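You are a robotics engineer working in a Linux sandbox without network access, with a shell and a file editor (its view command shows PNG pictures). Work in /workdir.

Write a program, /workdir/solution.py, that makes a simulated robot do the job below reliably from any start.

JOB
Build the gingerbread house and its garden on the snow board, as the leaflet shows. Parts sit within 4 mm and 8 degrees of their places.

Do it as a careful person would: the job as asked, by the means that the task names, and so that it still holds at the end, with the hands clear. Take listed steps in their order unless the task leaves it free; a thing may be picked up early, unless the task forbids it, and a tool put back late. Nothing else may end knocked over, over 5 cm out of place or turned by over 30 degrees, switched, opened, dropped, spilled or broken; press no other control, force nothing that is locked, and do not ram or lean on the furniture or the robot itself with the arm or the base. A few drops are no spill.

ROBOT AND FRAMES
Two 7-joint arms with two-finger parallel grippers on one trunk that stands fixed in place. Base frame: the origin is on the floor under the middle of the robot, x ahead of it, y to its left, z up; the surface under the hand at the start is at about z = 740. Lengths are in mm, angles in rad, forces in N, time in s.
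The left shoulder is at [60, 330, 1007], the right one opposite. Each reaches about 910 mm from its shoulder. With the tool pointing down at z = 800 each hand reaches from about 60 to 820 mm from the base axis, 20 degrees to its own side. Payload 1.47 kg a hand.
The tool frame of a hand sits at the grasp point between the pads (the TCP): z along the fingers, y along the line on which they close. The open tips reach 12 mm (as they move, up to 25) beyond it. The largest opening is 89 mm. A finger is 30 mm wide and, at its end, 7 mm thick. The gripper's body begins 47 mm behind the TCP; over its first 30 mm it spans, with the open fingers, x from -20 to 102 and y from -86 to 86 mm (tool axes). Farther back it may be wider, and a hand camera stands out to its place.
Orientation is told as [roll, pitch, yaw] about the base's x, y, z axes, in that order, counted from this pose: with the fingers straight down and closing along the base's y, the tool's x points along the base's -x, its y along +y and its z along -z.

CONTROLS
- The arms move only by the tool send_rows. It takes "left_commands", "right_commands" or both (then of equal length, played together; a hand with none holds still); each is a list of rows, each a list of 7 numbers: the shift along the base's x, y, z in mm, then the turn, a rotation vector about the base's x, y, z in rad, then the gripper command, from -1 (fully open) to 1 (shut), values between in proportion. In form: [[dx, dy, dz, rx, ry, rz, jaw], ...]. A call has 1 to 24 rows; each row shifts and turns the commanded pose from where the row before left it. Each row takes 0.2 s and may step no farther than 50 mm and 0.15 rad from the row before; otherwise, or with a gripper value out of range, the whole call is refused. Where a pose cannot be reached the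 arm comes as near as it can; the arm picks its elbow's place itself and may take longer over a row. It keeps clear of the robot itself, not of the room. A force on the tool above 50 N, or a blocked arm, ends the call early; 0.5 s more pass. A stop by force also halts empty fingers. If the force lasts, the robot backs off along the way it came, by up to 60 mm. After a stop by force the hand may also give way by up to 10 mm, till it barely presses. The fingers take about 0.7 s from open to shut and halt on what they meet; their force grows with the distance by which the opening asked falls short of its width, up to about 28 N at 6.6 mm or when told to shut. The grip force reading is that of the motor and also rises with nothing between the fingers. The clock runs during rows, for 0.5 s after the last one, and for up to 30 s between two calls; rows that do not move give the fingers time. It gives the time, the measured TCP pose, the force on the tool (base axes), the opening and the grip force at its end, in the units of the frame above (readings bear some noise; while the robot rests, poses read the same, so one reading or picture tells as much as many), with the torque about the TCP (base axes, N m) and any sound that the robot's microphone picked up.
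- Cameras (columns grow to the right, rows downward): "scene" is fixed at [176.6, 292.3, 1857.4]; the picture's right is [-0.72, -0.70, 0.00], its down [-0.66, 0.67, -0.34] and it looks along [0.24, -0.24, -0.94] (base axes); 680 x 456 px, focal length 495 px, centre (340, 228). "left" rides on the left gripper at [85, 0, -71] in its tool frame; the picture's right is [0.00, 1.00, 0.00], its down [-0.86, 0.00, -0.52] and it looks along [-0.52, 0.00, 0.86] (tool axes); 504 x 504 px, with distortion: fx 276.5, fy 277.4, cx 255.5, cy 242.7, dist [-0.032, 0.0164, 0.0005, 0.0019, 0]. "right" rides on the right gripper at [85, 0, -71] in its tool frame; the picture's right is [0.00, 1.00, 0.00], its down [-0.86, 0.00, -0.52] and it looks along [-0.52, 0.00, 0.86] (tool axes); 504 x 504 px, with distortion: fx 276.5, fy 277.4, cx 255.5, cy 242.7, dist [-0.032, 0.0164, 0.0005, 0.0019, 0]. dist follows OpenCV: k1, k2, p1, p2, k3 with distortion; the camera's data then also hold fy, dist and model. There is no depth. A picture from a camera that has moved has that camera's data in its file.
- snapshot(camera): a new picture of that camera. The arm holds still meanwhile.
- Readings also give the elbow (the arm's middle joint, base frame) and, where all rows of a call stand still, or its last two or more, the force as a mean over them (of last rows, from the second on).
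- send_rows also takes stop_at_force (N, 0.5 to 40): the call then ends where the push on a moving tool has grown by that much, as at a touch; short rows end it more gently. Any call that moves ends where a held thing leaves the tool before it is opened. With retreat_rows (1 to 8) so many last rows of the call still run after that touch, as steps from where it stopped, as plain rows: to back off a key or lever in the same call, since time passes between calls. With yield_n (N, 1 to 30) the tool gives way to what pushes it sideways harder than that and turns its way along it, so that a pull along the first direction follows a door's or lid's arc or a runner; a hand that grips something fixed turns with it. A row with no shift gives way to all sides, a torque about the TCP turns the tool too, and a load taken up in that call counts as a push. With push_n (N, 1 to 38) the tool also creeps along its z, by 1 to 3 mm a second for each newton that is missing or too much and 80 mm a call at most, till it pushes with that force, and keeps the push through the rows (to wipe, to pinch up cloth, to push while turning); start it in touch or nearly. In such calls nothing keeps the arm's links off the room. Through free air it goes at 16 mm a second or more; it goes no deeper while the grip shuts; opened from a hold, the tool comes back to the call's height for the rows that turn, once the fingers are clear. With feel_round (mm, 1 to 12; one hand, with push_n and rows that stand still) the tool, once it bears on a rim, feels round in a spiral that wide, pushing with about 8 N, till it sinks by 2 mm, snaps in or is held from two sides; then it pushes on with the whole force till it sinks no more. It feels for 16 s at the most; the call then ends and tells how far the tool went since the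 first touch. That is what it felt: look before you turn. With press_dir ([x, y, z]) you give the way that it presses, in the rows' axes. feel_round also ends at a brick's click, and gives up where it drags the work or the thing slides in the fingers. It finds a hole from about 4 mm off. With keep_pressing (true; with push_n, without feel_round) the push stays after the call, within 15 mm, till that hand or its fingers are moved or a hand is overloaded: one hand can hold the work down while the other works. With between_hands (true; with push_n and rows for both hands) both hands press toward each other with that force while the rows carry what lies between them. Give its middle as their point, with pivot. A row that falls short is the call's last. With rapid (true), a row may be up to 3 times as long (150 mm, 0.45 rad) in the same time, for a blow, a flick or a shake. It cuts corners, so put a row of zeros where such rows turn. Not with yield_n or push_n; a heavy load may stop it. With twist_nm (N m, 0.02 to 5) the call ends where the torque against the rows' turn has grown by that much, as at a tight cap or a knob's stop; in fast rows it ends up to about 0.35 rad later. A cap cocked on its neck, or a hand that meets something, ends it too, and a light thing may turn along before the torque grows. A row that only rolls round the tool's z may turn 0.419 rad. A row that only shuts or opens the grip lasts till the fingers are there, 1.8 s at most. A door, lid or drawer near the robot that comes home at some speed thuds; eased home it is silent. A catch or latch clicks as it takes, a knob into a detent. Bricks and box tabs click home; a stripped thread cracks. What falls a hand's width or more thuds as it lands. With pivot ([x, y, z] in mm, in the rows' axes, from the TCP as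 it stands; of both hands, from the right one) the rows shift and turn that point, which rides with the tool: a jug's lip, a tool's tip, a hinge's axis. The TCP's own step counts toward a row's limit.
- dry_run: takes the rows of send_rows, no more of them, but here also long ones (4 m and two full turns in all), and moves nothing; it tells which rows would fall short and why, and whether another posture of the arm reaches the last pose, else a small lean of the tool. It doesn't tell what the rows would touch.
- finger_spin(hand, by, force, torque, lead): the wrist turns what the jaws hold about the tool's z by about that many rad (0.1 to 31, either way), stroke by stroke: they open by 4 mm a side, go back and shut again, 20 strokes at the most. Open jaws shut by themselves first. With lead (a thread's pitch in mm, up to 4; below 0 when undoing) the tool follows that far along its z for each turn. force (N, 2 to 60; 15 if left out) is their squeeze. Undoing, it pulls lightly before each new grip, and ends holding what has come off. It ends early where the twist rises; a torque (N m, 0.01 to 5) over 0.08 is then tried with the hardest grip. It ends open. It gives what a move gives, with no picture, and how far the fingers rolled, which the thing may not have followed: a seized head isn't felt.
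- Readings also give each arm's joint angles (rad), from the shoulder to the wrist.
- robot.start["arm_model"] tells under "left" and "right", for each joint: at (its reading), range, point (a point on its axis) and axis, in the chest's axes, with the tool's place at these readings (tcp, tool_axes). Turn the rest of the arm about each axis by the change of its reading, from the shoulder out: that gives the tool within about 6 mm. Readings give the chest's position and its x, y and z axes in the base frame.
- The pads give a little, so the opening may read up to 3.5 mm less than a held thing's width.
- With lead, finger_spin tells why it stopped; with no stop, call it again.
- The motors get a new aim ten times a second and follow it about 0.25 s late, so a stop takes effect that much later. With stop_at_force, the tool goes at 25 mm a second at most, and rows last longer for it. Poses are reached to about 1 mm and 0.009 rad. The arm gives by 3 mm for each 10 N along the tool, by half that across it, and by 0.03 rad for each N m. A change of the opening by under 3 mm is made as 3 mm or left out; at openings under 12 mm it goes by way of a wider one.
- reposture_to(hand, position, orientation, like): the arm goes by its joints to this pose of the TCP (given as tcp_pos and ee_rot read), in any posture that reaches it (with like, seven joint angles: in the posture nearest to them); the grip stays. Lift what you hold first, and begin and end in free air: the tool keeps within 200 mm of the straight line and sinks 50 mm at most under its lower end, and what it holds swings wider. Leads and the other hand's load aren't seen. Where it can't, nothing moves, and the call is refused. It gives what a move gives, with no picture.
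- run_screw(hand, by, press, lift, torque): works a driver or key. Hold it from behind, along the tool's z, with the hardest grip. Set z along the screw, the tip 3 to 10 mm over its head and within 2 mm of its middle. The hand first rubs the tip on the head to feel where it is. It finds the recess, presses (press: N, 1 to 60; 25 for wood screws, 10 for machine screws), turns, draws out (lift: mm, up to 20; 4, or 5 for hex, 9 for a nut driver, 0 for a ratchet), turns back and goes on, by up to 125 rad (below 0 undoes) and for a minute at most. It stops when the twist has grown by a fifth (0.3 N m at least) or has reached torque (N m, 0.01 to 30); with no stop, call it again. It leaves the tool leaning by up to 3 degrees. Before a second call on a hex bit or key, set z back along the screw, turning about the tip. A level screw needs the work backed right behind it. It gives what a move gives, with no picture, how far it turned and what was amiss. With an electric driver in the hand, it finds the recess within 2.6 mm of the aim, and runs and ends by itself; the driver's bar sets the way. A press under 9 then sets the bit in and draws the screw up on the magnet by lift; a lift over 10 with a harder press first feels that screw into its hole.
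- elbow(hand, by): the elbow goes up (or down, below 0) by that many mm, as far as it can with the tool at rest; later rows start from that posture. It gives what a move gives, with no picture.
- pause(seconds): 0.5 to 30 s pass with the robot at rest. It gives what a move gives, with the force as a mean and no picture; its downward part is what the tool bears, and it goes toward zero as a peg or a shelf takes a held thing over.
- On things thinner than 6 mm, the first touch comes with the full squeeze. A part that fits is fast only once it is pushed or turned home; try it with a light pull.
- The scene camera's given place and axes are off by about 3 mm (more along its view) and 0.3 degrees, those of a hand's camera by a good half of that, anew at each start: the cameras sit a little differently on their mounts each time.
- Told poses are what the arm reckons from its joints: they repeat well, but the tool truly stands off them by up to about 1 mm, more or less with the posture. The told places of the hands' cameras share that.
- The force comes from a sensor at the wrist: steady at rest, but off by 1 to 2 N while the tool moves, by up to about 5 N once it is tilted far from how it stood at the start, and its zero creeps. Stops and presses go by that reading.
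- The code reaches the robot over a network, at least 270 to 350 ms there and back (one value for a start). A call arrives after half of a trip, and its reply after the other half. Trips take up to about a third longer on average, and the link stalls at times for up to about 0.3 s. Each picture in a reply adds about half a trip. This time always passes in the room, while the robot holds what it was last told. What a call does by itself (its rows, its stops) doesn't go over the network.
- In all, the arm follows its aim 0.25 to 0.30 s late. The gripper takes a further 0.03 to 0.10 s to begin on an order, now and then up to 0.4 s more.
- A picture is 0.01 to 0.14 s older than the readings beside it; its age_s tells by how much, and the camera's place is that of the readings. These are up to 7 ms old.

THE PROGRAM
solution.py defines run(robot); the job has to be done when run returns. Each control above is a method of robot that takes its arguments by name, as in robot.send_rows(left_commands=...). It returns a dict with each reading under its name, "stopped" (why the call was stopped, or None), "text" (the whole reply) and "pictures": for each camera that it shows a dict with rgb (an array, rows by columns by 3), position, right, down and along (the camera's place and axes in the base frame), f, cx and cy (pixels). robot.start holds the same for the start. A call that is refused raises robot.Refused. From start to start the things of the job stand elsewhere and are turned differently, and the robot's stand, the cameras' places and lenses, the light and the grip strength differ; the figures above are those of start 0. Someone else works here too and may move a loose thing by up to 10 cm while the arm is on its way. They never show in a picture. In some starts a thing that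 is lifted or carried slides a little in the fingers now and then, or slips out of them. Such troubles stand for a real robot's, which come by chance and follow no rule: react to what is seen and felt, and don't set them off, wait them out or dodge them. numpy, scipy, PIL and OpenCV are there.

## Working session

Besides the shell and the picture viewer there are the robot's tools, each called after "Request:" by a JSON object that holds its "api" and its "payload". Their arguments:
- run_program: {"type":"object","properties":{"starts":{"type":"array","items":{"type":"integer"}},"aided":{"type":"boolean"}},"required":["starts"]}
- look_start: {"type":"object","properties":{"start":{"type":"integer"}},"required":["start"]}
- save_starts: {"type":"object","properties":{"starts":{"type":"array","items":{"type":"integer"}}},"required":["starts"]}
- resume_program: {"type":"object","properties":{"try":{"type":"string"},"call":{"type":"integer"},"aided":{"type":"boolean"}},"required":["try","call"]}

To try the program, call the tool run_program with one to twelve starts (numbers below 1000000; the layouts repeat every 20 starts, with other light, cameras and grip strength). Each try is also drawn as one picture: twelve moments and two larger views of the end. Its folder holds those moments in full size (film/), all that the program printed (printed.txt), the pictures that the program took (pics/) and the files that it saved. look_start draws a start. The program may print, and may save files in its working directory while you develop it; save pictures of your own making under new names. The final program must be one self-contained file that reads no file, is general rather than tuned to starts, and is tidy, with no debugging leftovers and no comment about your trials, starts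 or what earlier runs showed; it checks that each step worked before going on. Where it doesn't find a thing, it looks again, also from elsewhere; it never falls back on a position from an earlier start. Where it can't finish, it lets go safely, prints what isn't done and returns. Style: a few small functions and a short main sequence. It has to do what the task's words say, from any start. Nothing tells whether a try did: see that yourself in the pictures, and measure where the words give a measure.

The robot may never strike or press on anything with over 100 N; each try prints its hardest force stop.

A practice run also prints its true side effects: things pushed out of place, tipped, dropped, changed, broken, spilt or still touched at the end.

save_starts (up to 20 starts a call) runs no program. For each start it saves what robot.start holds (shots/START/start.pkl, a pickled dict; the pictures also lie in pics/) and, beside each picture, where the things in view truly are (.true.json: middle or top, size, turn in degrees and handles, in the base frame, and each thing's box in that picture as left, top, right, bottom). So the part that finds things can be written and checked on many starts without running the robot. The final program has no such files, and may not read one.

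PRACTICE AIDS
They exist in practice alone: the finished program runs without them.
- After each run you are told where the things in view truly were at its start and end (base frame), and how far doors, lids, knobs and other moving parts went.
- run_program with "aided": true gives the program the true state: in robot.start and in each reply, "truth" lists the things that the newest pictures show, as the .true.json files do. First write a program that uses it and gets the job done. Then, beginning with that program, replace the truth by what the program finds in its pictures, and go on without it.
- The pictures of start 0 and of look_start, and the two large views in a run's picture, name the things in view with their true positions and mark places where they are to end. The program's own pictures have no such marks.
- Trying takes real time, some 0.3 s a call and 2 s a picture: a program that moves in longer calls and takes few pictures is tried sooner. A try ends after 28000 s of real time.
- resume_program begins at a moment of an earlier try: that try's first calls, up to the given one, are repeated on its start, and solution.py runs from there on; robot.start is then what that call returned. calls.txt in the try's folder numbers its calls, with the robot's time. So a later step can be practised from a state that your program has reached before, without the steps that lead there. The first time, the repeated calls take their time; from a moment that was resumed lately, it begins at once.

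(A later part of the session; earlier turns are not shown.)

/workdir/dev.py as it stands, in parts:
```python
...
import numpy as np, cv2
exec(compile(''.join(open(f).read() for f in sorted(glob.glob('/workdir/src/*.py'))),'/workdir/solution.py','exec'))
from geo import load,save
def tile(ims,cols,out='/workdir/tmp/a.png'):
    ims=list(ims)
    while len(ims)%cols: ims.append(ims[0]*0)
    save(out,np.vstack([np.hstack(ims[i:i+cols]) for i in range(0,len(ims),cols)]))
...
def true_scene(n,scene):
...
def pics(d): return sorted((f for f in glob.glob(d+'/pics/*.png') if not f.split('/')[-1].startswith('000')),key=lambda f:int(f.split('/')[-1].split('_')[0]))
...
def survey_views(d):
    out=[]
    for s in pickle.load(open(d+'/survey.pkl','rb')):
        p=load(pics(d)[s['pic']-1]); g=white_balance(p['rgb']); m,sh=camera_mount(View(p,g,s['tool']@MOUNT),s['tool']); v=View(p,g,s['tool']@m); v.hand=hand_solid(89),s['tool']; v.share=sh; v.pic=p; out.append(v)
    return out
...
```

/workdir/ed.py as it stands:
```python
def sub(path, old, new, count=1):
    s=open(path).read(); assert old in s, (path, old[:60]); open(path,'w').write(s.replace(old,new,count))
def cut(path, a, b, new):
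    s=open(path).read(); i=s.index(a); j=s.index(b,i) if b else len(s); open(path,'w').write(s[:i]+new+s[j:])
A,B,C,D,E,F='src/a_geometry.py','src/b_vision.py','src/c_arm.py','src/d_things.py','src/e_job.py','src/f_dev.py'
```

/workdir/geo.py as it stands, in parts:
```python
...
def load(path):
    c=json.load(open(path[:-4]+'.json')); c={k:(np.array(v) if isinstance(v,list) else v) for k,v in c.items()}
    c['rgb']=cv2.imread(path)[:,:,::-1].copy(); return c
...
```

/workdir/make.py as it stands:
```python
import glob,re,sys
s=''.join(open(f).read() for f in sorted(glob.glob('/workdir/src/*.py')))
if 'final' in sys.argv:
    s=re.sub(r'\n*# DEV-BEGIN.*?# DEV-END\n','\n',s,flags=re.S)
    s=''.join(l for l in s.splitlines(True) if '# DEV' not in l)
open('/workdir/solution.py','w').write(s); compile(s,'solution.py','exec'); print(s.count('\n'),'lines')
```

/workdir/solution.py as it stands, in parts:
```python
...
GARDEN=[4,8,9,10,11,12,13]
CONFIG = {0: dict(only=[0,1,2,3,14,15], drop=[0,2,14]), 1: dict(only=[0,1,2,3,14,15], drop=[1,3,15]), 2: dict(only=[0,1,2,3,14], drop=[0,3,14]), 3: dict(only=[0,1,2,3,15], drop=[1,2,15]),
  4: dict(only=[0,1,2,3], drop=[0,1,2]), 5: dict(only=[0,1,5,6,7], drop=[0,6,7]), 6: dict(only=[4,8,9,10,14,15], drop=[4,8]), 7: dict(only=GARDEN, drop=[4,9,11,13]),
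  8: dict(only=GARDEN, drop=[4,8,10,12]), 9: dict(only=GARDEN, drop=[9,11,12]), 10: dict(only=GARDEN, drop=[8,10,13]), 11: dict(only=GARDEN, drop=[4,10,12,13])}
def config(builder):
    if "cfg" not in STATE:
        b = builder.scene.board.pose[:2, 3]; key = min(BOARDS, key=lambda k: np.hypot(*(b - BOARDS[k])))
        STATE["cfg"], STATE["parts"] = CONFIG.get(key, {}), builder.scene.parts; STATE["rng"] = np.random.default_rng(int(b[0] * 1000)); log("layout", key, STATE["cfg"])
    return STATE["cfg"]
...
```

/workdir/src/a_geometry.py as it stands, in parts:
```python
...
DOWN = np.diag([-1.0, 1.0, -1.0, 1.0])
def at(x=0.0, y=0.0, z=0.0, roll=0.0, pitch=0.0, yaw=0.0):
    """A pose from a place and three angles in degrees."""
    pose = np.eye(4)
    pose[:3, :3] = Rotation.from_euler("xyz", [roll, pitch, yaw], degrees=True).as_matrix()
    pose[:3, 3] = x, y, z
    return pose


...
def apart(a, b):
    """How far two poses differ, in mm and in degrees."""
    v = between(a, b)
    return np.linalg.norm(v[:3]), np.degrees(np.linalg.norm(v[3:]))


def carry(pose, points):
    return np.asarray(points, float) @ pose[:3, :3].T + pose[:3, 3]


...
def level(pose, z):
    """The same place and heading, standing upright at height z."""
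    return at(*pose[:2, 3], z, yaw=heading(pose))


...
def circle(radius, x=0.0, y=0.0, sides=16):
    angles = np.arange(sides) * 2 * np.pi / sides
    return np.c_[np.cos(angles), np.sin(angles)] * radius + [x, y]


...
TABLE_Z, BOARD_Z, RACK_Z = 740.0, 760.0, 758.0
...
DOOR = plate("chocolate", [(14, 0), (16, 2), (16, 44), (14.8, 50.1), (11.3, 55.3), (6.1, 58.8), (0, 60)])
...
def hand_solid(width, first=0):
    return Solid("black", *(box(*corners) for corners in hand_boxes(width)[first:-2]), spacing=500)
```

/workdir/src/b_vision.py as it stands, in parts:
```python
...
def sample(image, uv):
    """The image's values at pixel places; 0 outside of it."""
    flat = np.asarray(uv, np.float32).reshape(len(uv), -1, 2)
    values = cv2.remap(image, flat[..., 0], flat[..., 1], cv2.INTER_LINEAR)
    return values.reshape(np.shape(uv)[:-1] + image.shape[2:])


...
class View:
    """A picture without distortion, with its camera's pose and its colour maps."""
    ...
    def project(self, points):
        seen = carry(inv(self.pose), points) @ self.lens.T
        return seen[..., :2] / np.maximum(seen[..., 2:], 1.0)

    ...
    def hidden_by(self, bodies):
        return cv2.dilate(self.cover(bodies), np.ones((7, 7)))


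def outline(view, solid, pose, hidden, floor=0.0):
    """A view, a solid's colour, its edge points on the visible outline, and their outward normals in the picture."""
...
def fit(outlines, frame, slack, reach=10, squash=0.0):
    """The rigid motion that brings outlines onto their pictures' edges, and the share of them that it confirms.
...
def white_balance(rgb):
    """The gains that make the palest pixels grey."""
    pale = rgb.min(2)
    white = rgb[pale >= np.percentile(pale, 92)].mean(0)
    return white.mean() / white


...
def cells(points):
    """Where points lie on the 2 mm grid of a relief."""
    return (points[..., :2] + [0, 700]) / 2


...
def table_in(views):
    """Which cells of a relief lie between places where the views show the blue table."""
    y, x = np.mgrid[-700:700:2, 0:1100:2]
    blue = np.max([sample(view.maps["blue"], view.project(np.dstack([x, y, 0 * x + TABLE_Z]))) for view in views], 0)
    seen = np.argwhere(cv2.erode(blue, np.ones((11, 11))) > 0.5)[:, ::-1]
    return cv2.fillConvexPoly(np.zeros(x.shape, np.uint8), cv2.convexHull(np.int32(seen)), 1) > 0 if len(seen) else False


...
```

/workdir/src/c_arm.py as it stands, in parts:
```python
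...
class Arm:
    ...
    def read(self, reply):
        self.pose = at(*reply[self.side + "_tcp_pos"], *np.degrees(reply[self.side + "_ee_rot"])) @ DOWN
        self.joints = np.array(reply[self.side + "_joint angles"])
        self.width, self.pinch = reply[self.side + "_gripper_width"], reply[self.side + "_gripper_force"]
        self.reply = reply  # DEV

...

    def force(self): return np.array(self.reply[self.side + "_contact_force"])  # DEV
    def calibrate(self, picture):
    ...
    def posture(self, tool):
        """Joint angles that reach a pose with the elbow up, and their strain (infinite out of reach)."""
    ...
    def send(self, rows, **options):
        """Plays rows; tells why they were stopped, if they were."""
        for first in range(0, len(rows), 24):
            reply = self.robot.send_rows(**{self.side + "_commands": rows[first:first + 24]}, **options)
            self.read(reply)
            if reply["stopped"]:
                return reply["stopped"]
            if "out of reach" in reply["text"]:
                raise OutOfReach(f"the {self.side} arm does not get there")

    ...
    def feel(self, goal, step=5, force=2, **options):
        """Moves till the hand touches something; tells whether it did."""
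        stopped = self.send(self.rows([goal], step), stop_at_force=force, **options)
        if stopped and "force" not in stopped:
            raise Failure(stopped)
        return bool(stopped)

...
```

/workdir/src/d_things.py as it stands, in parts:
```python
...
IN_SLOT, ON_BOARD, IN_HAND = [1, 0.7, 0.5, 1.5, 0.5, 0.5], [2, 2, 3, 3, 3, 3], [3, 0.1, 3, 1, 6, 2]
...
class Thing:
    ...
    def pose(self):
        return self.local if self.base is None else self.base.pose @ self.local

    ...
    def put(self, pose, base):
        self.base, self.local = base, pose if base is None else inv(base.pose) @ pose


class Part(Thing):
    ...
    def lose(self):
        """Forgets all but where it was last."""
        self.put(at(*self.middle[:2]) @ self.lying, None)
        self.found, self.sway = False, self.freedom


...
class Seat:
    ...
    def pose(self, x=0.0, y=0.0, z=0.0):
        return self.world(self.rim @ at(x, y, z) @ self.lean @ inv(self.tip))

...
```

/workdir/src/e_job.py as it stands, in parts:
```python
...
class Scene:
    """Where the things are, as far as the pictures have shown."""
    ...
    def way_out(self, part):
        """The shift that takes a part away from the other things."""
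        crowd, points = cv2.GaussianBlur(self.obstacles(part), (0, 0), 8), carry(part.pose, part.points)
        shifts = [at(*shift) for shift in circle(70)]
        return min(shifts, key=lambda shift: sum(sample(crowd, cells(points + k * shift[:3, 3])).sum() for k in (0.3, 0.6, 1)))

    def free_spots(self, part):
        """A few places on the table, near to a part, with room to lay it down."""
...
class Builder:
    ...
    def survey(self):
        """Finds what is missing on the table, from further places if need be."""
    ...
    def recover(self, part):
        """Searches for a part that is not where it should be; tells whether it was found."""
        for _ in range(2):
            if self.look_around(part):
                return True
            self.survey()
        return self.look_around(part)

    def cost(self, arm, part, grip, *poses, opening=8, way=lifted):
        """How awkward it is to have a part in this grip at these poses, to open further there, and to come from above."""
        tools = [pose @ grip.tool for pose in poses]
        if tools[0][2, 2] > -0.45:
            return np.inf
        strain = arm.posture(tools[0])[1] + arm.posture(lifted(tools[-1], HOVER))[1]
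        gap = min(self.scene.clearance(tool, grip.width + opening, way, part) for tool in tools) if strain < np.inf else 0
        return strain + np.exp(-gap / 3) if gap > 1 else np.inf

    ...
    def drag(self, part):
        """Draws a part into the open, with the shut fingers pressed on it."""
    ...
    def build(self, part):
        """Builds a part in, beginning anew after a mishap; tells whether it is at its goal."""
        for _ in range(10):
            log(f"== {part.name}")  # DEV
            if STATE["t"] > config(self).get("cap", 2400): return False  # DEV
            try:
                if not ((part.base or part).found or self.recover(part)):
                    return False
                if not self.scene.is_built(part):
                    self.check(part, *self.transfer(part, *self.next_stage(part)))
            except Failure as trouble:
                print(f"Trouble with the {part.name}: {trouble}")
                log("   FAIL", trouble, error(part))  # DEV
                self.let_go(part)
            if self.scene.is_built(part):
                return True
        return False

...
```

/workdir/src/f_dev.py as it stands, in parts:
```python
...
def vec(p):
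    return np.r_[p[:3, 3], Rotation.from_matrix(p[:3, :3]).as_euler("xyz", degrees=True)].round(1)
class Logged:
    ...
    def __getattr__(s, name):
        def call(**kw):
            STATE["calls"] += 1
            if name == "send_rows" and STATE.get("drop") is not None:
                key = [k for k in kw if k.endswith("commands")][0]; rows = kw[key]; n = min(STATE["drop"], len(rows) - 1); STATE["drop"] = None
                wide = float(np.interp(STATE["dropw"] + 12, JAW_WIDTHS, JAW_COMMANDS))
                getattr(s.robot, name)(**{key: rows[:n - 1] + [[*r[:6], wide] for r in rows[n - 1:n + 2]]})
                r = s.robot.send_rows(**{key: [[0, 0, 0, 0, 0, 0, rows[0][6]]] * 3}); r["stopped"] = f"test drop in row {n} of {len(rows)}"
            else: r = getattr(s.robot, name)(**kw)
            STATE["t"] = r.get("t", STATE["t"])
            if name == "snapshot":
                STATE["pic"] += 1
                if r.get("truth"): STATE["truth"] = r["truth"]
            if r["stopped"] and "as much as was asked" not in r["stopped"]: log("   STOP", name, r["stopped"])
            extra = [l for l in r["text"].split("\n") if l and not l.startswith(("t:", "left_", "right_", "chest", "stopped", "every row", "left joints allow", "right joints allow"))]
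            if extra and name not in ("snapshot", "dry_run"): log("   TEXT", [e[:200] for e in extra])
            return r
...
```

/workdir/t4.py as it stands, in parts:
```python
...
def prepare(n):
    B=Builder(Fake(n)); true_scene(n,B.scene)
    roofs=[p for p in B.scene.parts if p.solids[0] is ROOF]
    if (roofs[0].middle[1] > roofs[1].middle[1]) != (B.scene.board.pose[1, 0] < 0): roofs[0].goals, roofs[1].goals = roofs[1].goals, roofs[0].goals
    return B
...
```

```bash
cd /workdir && cat > tmp/e3.py <<'EOF'
import sys; sys.path.insert(0,'/workdir')
from ed import *
sub(E,'''                if not ((part.base or part).found or self.recover(part)):
                    return False
''','''                if not self.in_sight(part):
                    return False
''')
sub(E,'''    def cost(self, arm, part''','''    def in_sight(self, part):
        """Searches for the board and a part, unless their places are known; tells whether they now are."""
        if not self.scene.board.found:
            self.survey()
        return self.scene.board.found and ((part.base or part).found or self.recover(part))

    def cost(self, arm, part''')
EOF
python3 tmp/e3.py; cat > t31.py <<'EOF'
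from dev import *
ims=[]
for n in range(100,110):
    vs=survey_views(f'runs/012_start{n}'); sc=Scene(); true_scene(n,sc); sc.table|=table_in(vs)
    y, x = np.mgrid[-700:700:2, 0:1100:2]
    im=np.max([sample(v.rgb, v.project(np.dstack([x,y,0*x+TABLE_Z]))) for v in vs],0).astype(np.uint8).copy()
    cs,_=cv2.findContours(np.uint8(sc.table),cv2.RETR_LIST,cv2.CHAIN_APPROX_NONE); cv2.drawContours(im,cs,-1,(255,0,0),2)
    for p in (sc.parts[0],sc.parts[4]):
        for s in sc.free_spots(p): cv2.circle(im,tuple(int(v) for v in cells(np.array(s,float))),5,(0,255,0),-1)
    ims.append(cv2.resize(im,(275,350)))
tile(ims,5)
EOF
export OMP_NUM_THREADS=1; python3 t31.py
```

```text
(no output)
```

View /workdir/tmp/a.png

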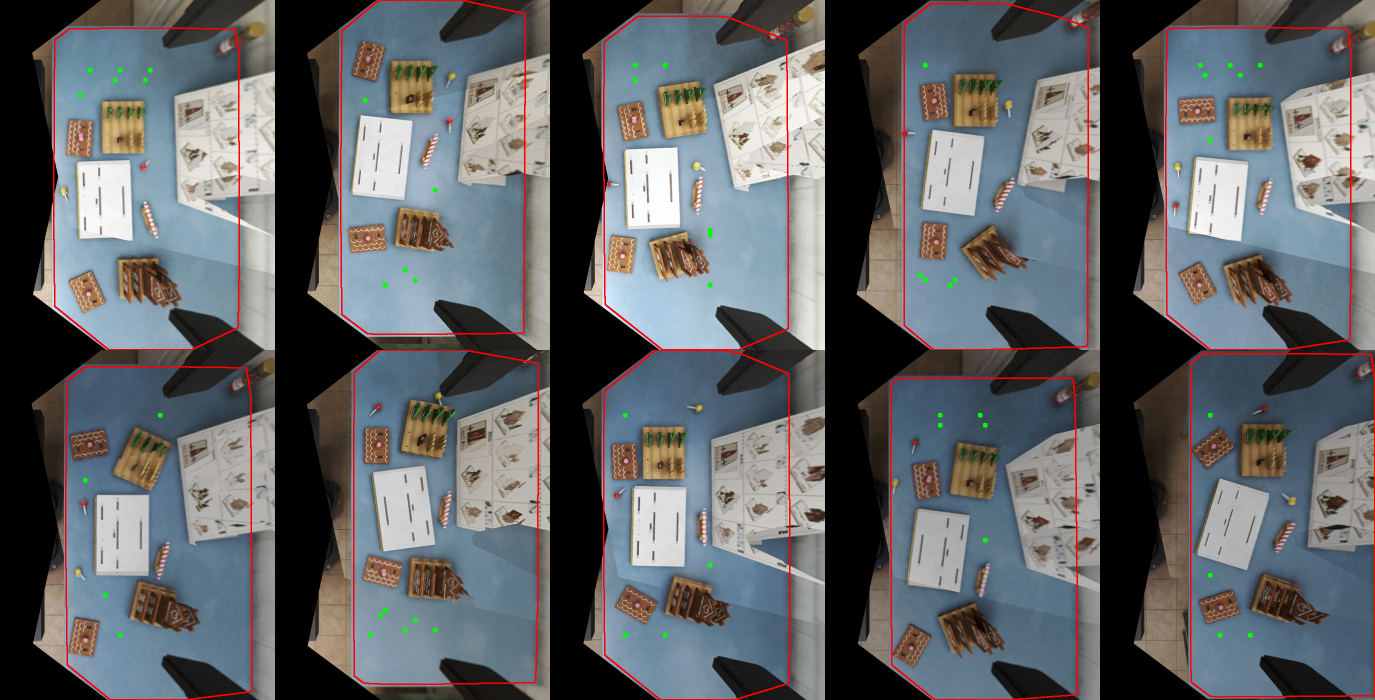

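```bash
cd /workdir && export OMP_NUM_THREADS=1; cat t19.py; cat t22.py | head -30; python3 t27.py | tail -8
```

```text
# false positives: search for an extra part when all are known
from dev import *
import dev
scores=[]
def lg(*a,level=1):
    if a[0].startswith('   found'): scores.append(a[0])
dev.log=lg
for n in map(int,sys.argv[1:]):
    vs=survey_views(f'runs/012_start{n}'); sc=Scene(); t=time.process_time()
    for th in sc.things:
        if not th.found: sc.find(vs,th,(520,0),650)
    print(n,scores[-2:])
    extra=parts_in_order(*sc.things[1:3]); out=[]
    for i in (0,2,4,5,7,8,10,12,14,15):
        p=extra[i]; p.lose(); sc.things.append(p); sc.find(vs,p,(520,0),650); sc.things.pop()
        w=scores[-1].replace('[',' ').replace(']',' ').split(); out.append(f'{p.name[:6]} {w[-1]} ({float(w[-7]):.0f},{float(w[-6]):.0f},{float(w[-5]):.0f})')
    print(n,' | '.join(out),f'{time.process_time()-t:.0f}s',flush=True)
# replay finds of lost parts: python3 t22.py [v] run:index ... | run
from dev import *
import dev
verbose='v' in sys.argv; ims=[]
def lg(*a,level=1):
    if level==1 or verbose: print(*a)
dev.log=lg
def scene_of(d,f):
    sc=Scene()
    while len(sc.things)<len(f['things']): sc.things.append(Thing("candy stick's rest",[CANE_REST],at()))
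    byname={}
    for t in sc.things: byname.setdefault(t.name,[]).append(t)
    order=[byname[n].pop(0) for n,*_ in f['things']]; sc.things=order
    for t,(n,pose,base,found,sway) in zip(order,f['things']):
        t.base=None; t.local=pose; t.found,t.sway=found,sway
    for t,(n,pose,base,found,sway) in zip(order,f['things']):
        if base is not None: t.put(pose,order[base])
    if len(sc.things)==20: sc.things.append(Thing('rest',[CANE_REST],level(sc.parts[7].pose,758))); sc.things[-1].found=sc.parts[7].base is None and sc.parts[7].found
    vs=[]
    for k,g,pose,w,tool in f['views']:
        v=View(load(pics(d)[k-1]),g,pose); v.hand=hand_solid(w),tool; v.pic,v.gains,v.width=k,g,w; vs.append(v)
    STATE['truth']=f['truth']
    return sc,order[f['index']],vs
def draw(v,th,colour=(0,255,255),im=None,half=90):
    im=cv2.resize(v.rgb.astype(np.uint8),None,fx=2,fy=2,interpolation=cv2.INTER_CUBIC)
    for s in th.solids:
        for u in v.project(carry(th.pose,s.points)): cv2.circle(im,(int(u[0]*2+.5),int(u[1]*2+.5)),0,colour,-1)
    c=np.clip(v.project(th.middle),half,503-half).astype(int)*2
    return up(im[c[1]-2*half:c[1]+2*half,c[0]-2*half:c[0]+2*half])
if __name__=='__main__':
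21 BAD side wall   v3 s 0.22 right 0.00 err  6.4 tilt   0/  6 wall rack 5s
22 BAD gable       v3 s 0.12 right 0.00 err 216.0 tilt  90/ 21  6s
32 BAD lower tree  v3 s 0.30 right 0.00 err  6.3 tilt  19/ 18  5s
35 BAD upper tree  v3 s 0.39 right 0.38 err  4.3 tilt 108/114  4s
37 BAD upper tree  v3 s 0.39 right 0.00 err  8.0 tilt  51/ 42  5s
53 BAD door        v3 s 0.29 right 0.00 err  1.4 tilt  80/ 69  5s
43 of 49 scores [0.17, 0.18, 0.22, 0.22, 0.23, 0.23, 0.24, 0.24] time 5.1
```

```bash
cd /workdir && export OMP_NUM_THREADS=1; (python3 t19.py 100 102 104 | grep -v "found" > tmp/fp1.txt &) ; python3 t19.py 101 106 109 | grep -v found; sleep 8; cat tmp/fp1.txt
```

```text
101 gable 0.04 (350,-385,749) | side w 0.00 (352,221,749) | door 0.00 (698,230,744) | roof p 0.00 (364,243,757) | candy  0.06 (490,-271,856) | lower  0.10 (556,-358,785) | upper  0.09 (537,-393,812) | fence 0.21 (310,10,802) | red lo 0.04 (898,-4,750) | yellow 0.02 (582,-318,788) 56s
106 gable 0.08 (350,165,819) | side w 0.00 (422,210,808) | door 0.20 (556,176,812) | roof p 0.04 (427,183,760) | candy  0.00 (696,269,758) | lower  0.09 (550,-376,819) | upper  0.12 (560,-417,815) | fence 0.16 (505,-312,800) | red lo 0.07 (657,-497,751) | yellow 0.14 (642,-504,750) 52s
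109 gable 0.03 (388,-269,749) | side w 0.00 (470,354,749) | door 0.00 (798,334,764) | roof p 0.01 (442,-304,756) | candy  0.14 (1030,-578,767) | lower  0.09 (550,-368,811) | upper  0.10 (552,-302,820) | fence 0.19 (556,-223,800) | red lo 0.04 (1106,240,750) | yellow 0.00 (740,-93,768) 55s
100 gable 0.14 (494,284,852) | side w 0.00 (345,-161,784) | door 0.00 (631,403,764) | roof p 0.00 (322,-150,756) | candy  0.25 (904,-493,770) | lower  0.07 (461,-206,792) | upper  0.10 (457,-193,793) | fence 0.14 (424,-128,802) | red lo 0.00 (638,513,783) | yellow 0.00 (252,60,770) 56s
102 gable 0.13 (310,-268,797) | side w 0.03 (336,-196,749) | door 0.19 (486,285,796) | roof p 0.03 (323,-211,785) | candy  0.18 (885,-532,779) | lower  0.09 (523,-265,788) | upper  0.09 (504,-275,840) | fence 0.19 (469,-184,794) | red lo 0.09 (862,-531,750) | yellow 0.06 (950,161,750) 55s
104 gable 0.09 (317,-253,738) | side w 0.00 (375,-263,809) | door 0.13 (560,404,837) | roof p 0.04 (379,-253,784) | candy  0.25 (931,-479,780) | lower  0.11 (510,-282,826) | upper  0.09 (550,-250,805) | fence 0.22 (529,-156,783) | red lo 0.05 (912,-493,750) | yellow 0.00 (310,-29,770) 54s
```

```bash
cd /workdir && export OMP_NUM_THREADS=1; cat > t32.py <<'EOF'
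from dev import *
for d in sorted(glob.glob('runs/021_*'))+sorted(glob.glob('runs/022_*')):
    R=[r for r in pickle.load(open(d+'/records.pkl','rb')) if r['name']=='door' and not r['foot']]; P=pics(d); out=[]
    for r in R[:3]:
        f=P[r['pic']-1]; side='left' if 'left' in f else 'right'
        g=white_balance(load([p for p in P if side in p][0])['rgb'])
        v=View(load(f),g,r['view']); v.hand=hand_solid(46),r['tool']
        o=outline(v,DOOR,r['prior'],v.hidden_by([v.hand]),761)
        m,sh=fit([o],level(r['prior'],r['prior'][2,3]),IN_SLOT)
        out.append(f"p{r['pic']} old {r['dots'][:,2].mean():.2f} new {sh:.2f} chocolate {sample(v.maps['chocolate'],v.project(carry(r['pose'],DOOR.inside[DOOR.inside[:,2]>16]))).mean():.2f} d {apart(m@r['prior'],r['pose'])[0]:.1f}")
    if out: print(d[5:],' | '.join(out))
EOF
python3 t32.py
```

```text
021_start107 p3 old 0.64 new 0.84 chocolate 0.86 d 0.0 | p5 old 0.31 new 0.00 chocolate 0.00 d 0.7 | p5 old 0.23 new 0.00 chocolate 0.00 d 0.8
021_start109 p19 old 0.39 new 0.73 chocolate 0.82 d 0.1 | p22 old 0.72 new 0.72 chocolate 0.66 d 0.2
021_start110 p19 old 0.55 new 0.95 chocolate 0.79 d 0.0 | p22 old 0.67 new 0.39 chocolate 0.87 d 2.2
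021_start112 p19 old 0.57 new 0.99 chocolate 0.33 d 0.0 | p22 old 0.83 new 0.57 chocolate 0.75 d 2.1
021_start113 p19 old 0.58 new 0.95 chocolate 0.80 d 0.0 | p22 old 0.68 new 0.68 chocolate 0.92 d 0.9
021_start115 p19 old 0.50 new 0.95 chocolate 0.74 d 0.0 | p22 old 0.68 new 0.66 chocolate 0.86 d 0.8
021_start116 p19 old 0.72 new 0.88 chocolate 0.91 d 0.0 | p31 old nan new 0.00 chocolate 0.00 d 0.0 | p31 old nan new 0.00 chocolate 0.00 d 0.0
021_start118 p19 old 0.67 new 0.69 chocolate 0.80 d 0.3 | p26 old 0.63 new 0.59 chocolate 0.61 d 0.9
021_start119 p19 old 0.61 new 0.60 chocolate 0.71 d 0.0 | p22 old 0.65 new 0.71 chocolate 0.79 d 0.7
022_start126 p3 old 0.62 new 0.96 chocolate 0.84 d 0.0 | p7 old 0.69 new 0.73 chocolate 0.99 d 1.6 | p8 old 0.00 new 0.00 chocolate 0.00 d 0.0
022_start127 p3 old 0.53 new 0.87 chocolate 0.62 d 0.0 | p7 old 0.54 new 0.44 chocolate 0.89 d 0.6 | p10 old 0.97 new 0.99 chocolate 0.86 d 1.1
022_start128 p3 old 0.61 new 0.65 chocolate 0.51 d 0.1 | p7 old 0.71 new 0.73 chocolate 0.95 d 0.2 | p10 old 0.93 new 0.95 chocolate 0.90 d 1.5
022_start129 p3 old 0.53 new 0.80 chocolate 0.89 d 0.0 | p6 old 0.96 new 0.96 chocolate 0.86 d 1.1
022_start130 p3 old 0.53 new 0.95 chocolate 0.71 d 0.0 | p7 old 0.83 new 0.86 chocolate 0.93 d 0.2 | p8 old 0.99 new 0.96 chocolate 0.08 d 1.6
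022_start131 p3 old 0.78 new 0.74 chocolate 0.55 d 0.1 | p7 old 0.16 new 0.14 chocolate 0.23 d 2.1 | p11 old 0.35 new 0.38 chocolate 0.44 d 5.5
```

```bash
cd /workdir && python3 - <<'EOF'
from ed import *
cut(F,'CONFIG = {0:','def config(','CONFIG = {}\n')
EOF
python3 make.py && rm -rf old/src_023 && cp -r src old/src_023 && export OMP_NUM_THREADS=1 && python3 -m pyflakes solution.py 2>/dev/null | head; cat t4.py | head -30
```

```text
1560 lines
from dev import *
def prepare(n):
    B=Builder(Fake(n)); true_scene(n,B.scene)
    roofs=[p for p in B.scene.parts if p.solids[0] is ROOF]
    if (roofs[0].middle[1] > roofs[1].middle[1]) != (B.scene.board.pose[1, 0] < 0): roofs[0].goals, roofs[1].goals = roofs[1].goals, roofs[0].goals
    return B
def chain(B,p,limit=6):
    out=[]
    for _ in range(limit):
        grips,seats=B.next_stage(p); c,arm,grip,seat=B.plan(p,p.pose,grips,seats)
        if arm is None: return False,' '.join(out+['FAIL'])
        tilt=lambda q: np.degrees(np.arccos(min(1,-(q@grip.tool)[2,2]))); t0=tilt(p.pose)
        p.base,p.local=seat.base,seat.goal
        kind='' if B.scene.is_built(p) else 'stand' if seat.base else 'up' if seat.goal[2,2]>.99 and p.lying[2,2]<.9 else 'lay'
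        out.append(f'{arm.side[0].upper()}{grips.index(grip)}{kind}:{c:.1f}'+(f'({t0:.0f}>{tilt(p.pose):.0f})' if limit>6 else ''))
        if not kind: return True,'>'.join(out)
    return False,' '.join(out+['LOOP'])
if __name__=='__main__':
  for n in map(int,sys.argv[1:]) if len(sys.argv)>1 else range(20):
    B=prepare(n); t=time.time(); out=[]
    for p in B.scene.parts:
        ok,s=chain(B,p); out.append(s)
        if not ok: p.base,p.local=B.scene.board,p.goals[0]
    print(n,' '.join(out),round(time.time()-t),flush=True)
```

```bash
cd /workdir && export OMP_NUM_THREADS=1; cat > t33.py <<'EOF'
from t4 import *
import dev
n=100
vs=survey_views(f'runs/012_start{n}'); B=prepare(n); B.scene.table|=table_in(vs); sc=B.scene
for p in sc.parts[:1]: p.base,p.local=sc.board,p.goals[0]
p=sc.parts[1]; p.lose()
class Stub:
    Refused=KeyError
    def __getattr__(s,name):
        def call(**kw):
            if name=='dry_run': return dict(text='ok')
            side=[k for k in kw if k.endswith('commands')][0].split('_')[0]; a=B.arms[side=='right']; pose=a.pose.copy()
            for r in kw[side+'_commands']:
                pose[:3,3]+=r[:3]; pose[:3,:3]=Rotation.from_rotvec(r[3:6]).as_matrix()@pose[:3,:3]
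            print(name,side,vec(pose),{k:v for k,v in kw.items() if 'commands' not in k})
            return {side+'_tcp_pos':pose[:3,3],side+'_ee_rot':Rotation.from_matrix((pose@DOWN)[:3,:3]).as_euler('xyz'),side+'_joint angles':a.posture(pose)[0],side+'_gripper_width':0,side+'_gripper_force':0,side+'_contact_force':[0,0,0],'stopped':'force' if 'stop_at_force' in kw else None,'text':''}
        return call
for a in B.arms: a.robot=Stub()
for loc in [at(10,-5,3,roll=90),at(160,0,-17,roll=90,yaw=90)]:
    p.put(sc.board.pose@loc,None); p.found=True; t=time.time()
    print(vec(p.pose),vec(sc.way_out(p)),vec(sc.board.pose)); B.drag(p); print(time.time()-t)
EOF
python3 t33.py
```

```text
[409.7  89.2 763.   90.    0.  -92. ] [-49.5  49.5   0.    0.    0.    0. ] [415.  99. 760.   0.   0. -92.]
send_rows right [ 300. -520. 1100.  180.    0.  110.] {}
send_rows left [ 465.8  231.3 1004.8  180.     0.  -179.9] {}
send_rows left [ 374.5   60.9  826.1 -180.    -0.   -90. ] {}
send_rows left [ 374.5   60.9  826.1 -180.    -0.   -90. ] {}
send_rows left [ 374.5   60.9  802.1 -180.    -0.   -90. ] {'stop_at_force': 2}
send_rows left [ 325.   110.4  802.1 -180.    -0.   -90. ] {'push_n': 3}
[   0.0 c0 p0]    drag left [374.5  60.9 786.1 180.    0.  -90. ] [ 325.   110.4  802.1 -180.    -0.   -90. ] [0 0 0]
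send_rows left [ 325.   110.4  872.1 -180.    -0.   -90. ] {}
1.8568503856658936
[409.4 -60.9 743.   90.    0.   -2. ] [-70.   0.   0.   0.   0.   0.] [415.  99. 760.   0.   0. -92.]
send_rows left [ 300.  520. 1100. -180.   -0.  -20.] {}
send_rows right [ 300. -520. 1100. -180.    0.  110.] {}
send_rows right [ 369.  -149.3 1040.  -180.    -0.    12.7] {}
send_rows right [ 378.  -101.   809.1 -180.     0.    -0. ] {}
send_rows right [ 378.  -101.   785.1 -180.     0.    -0. ] {'stop_at_force': 2}
send_rows right [ 308.  -101.   785.1 -180.     0.    -0. ] {'push_n': 3}
[   0.0 c0 p0]    drag right [ 378.  -101.   769.1  180.     0.    -0. ] [ 308.  -101.   785.1 -180.     0.    -0. ] [0 0 0]
send_rows right [ 308.  -101.   855.1 -180.     0.    -0. ] {}
1.26530122756958
```

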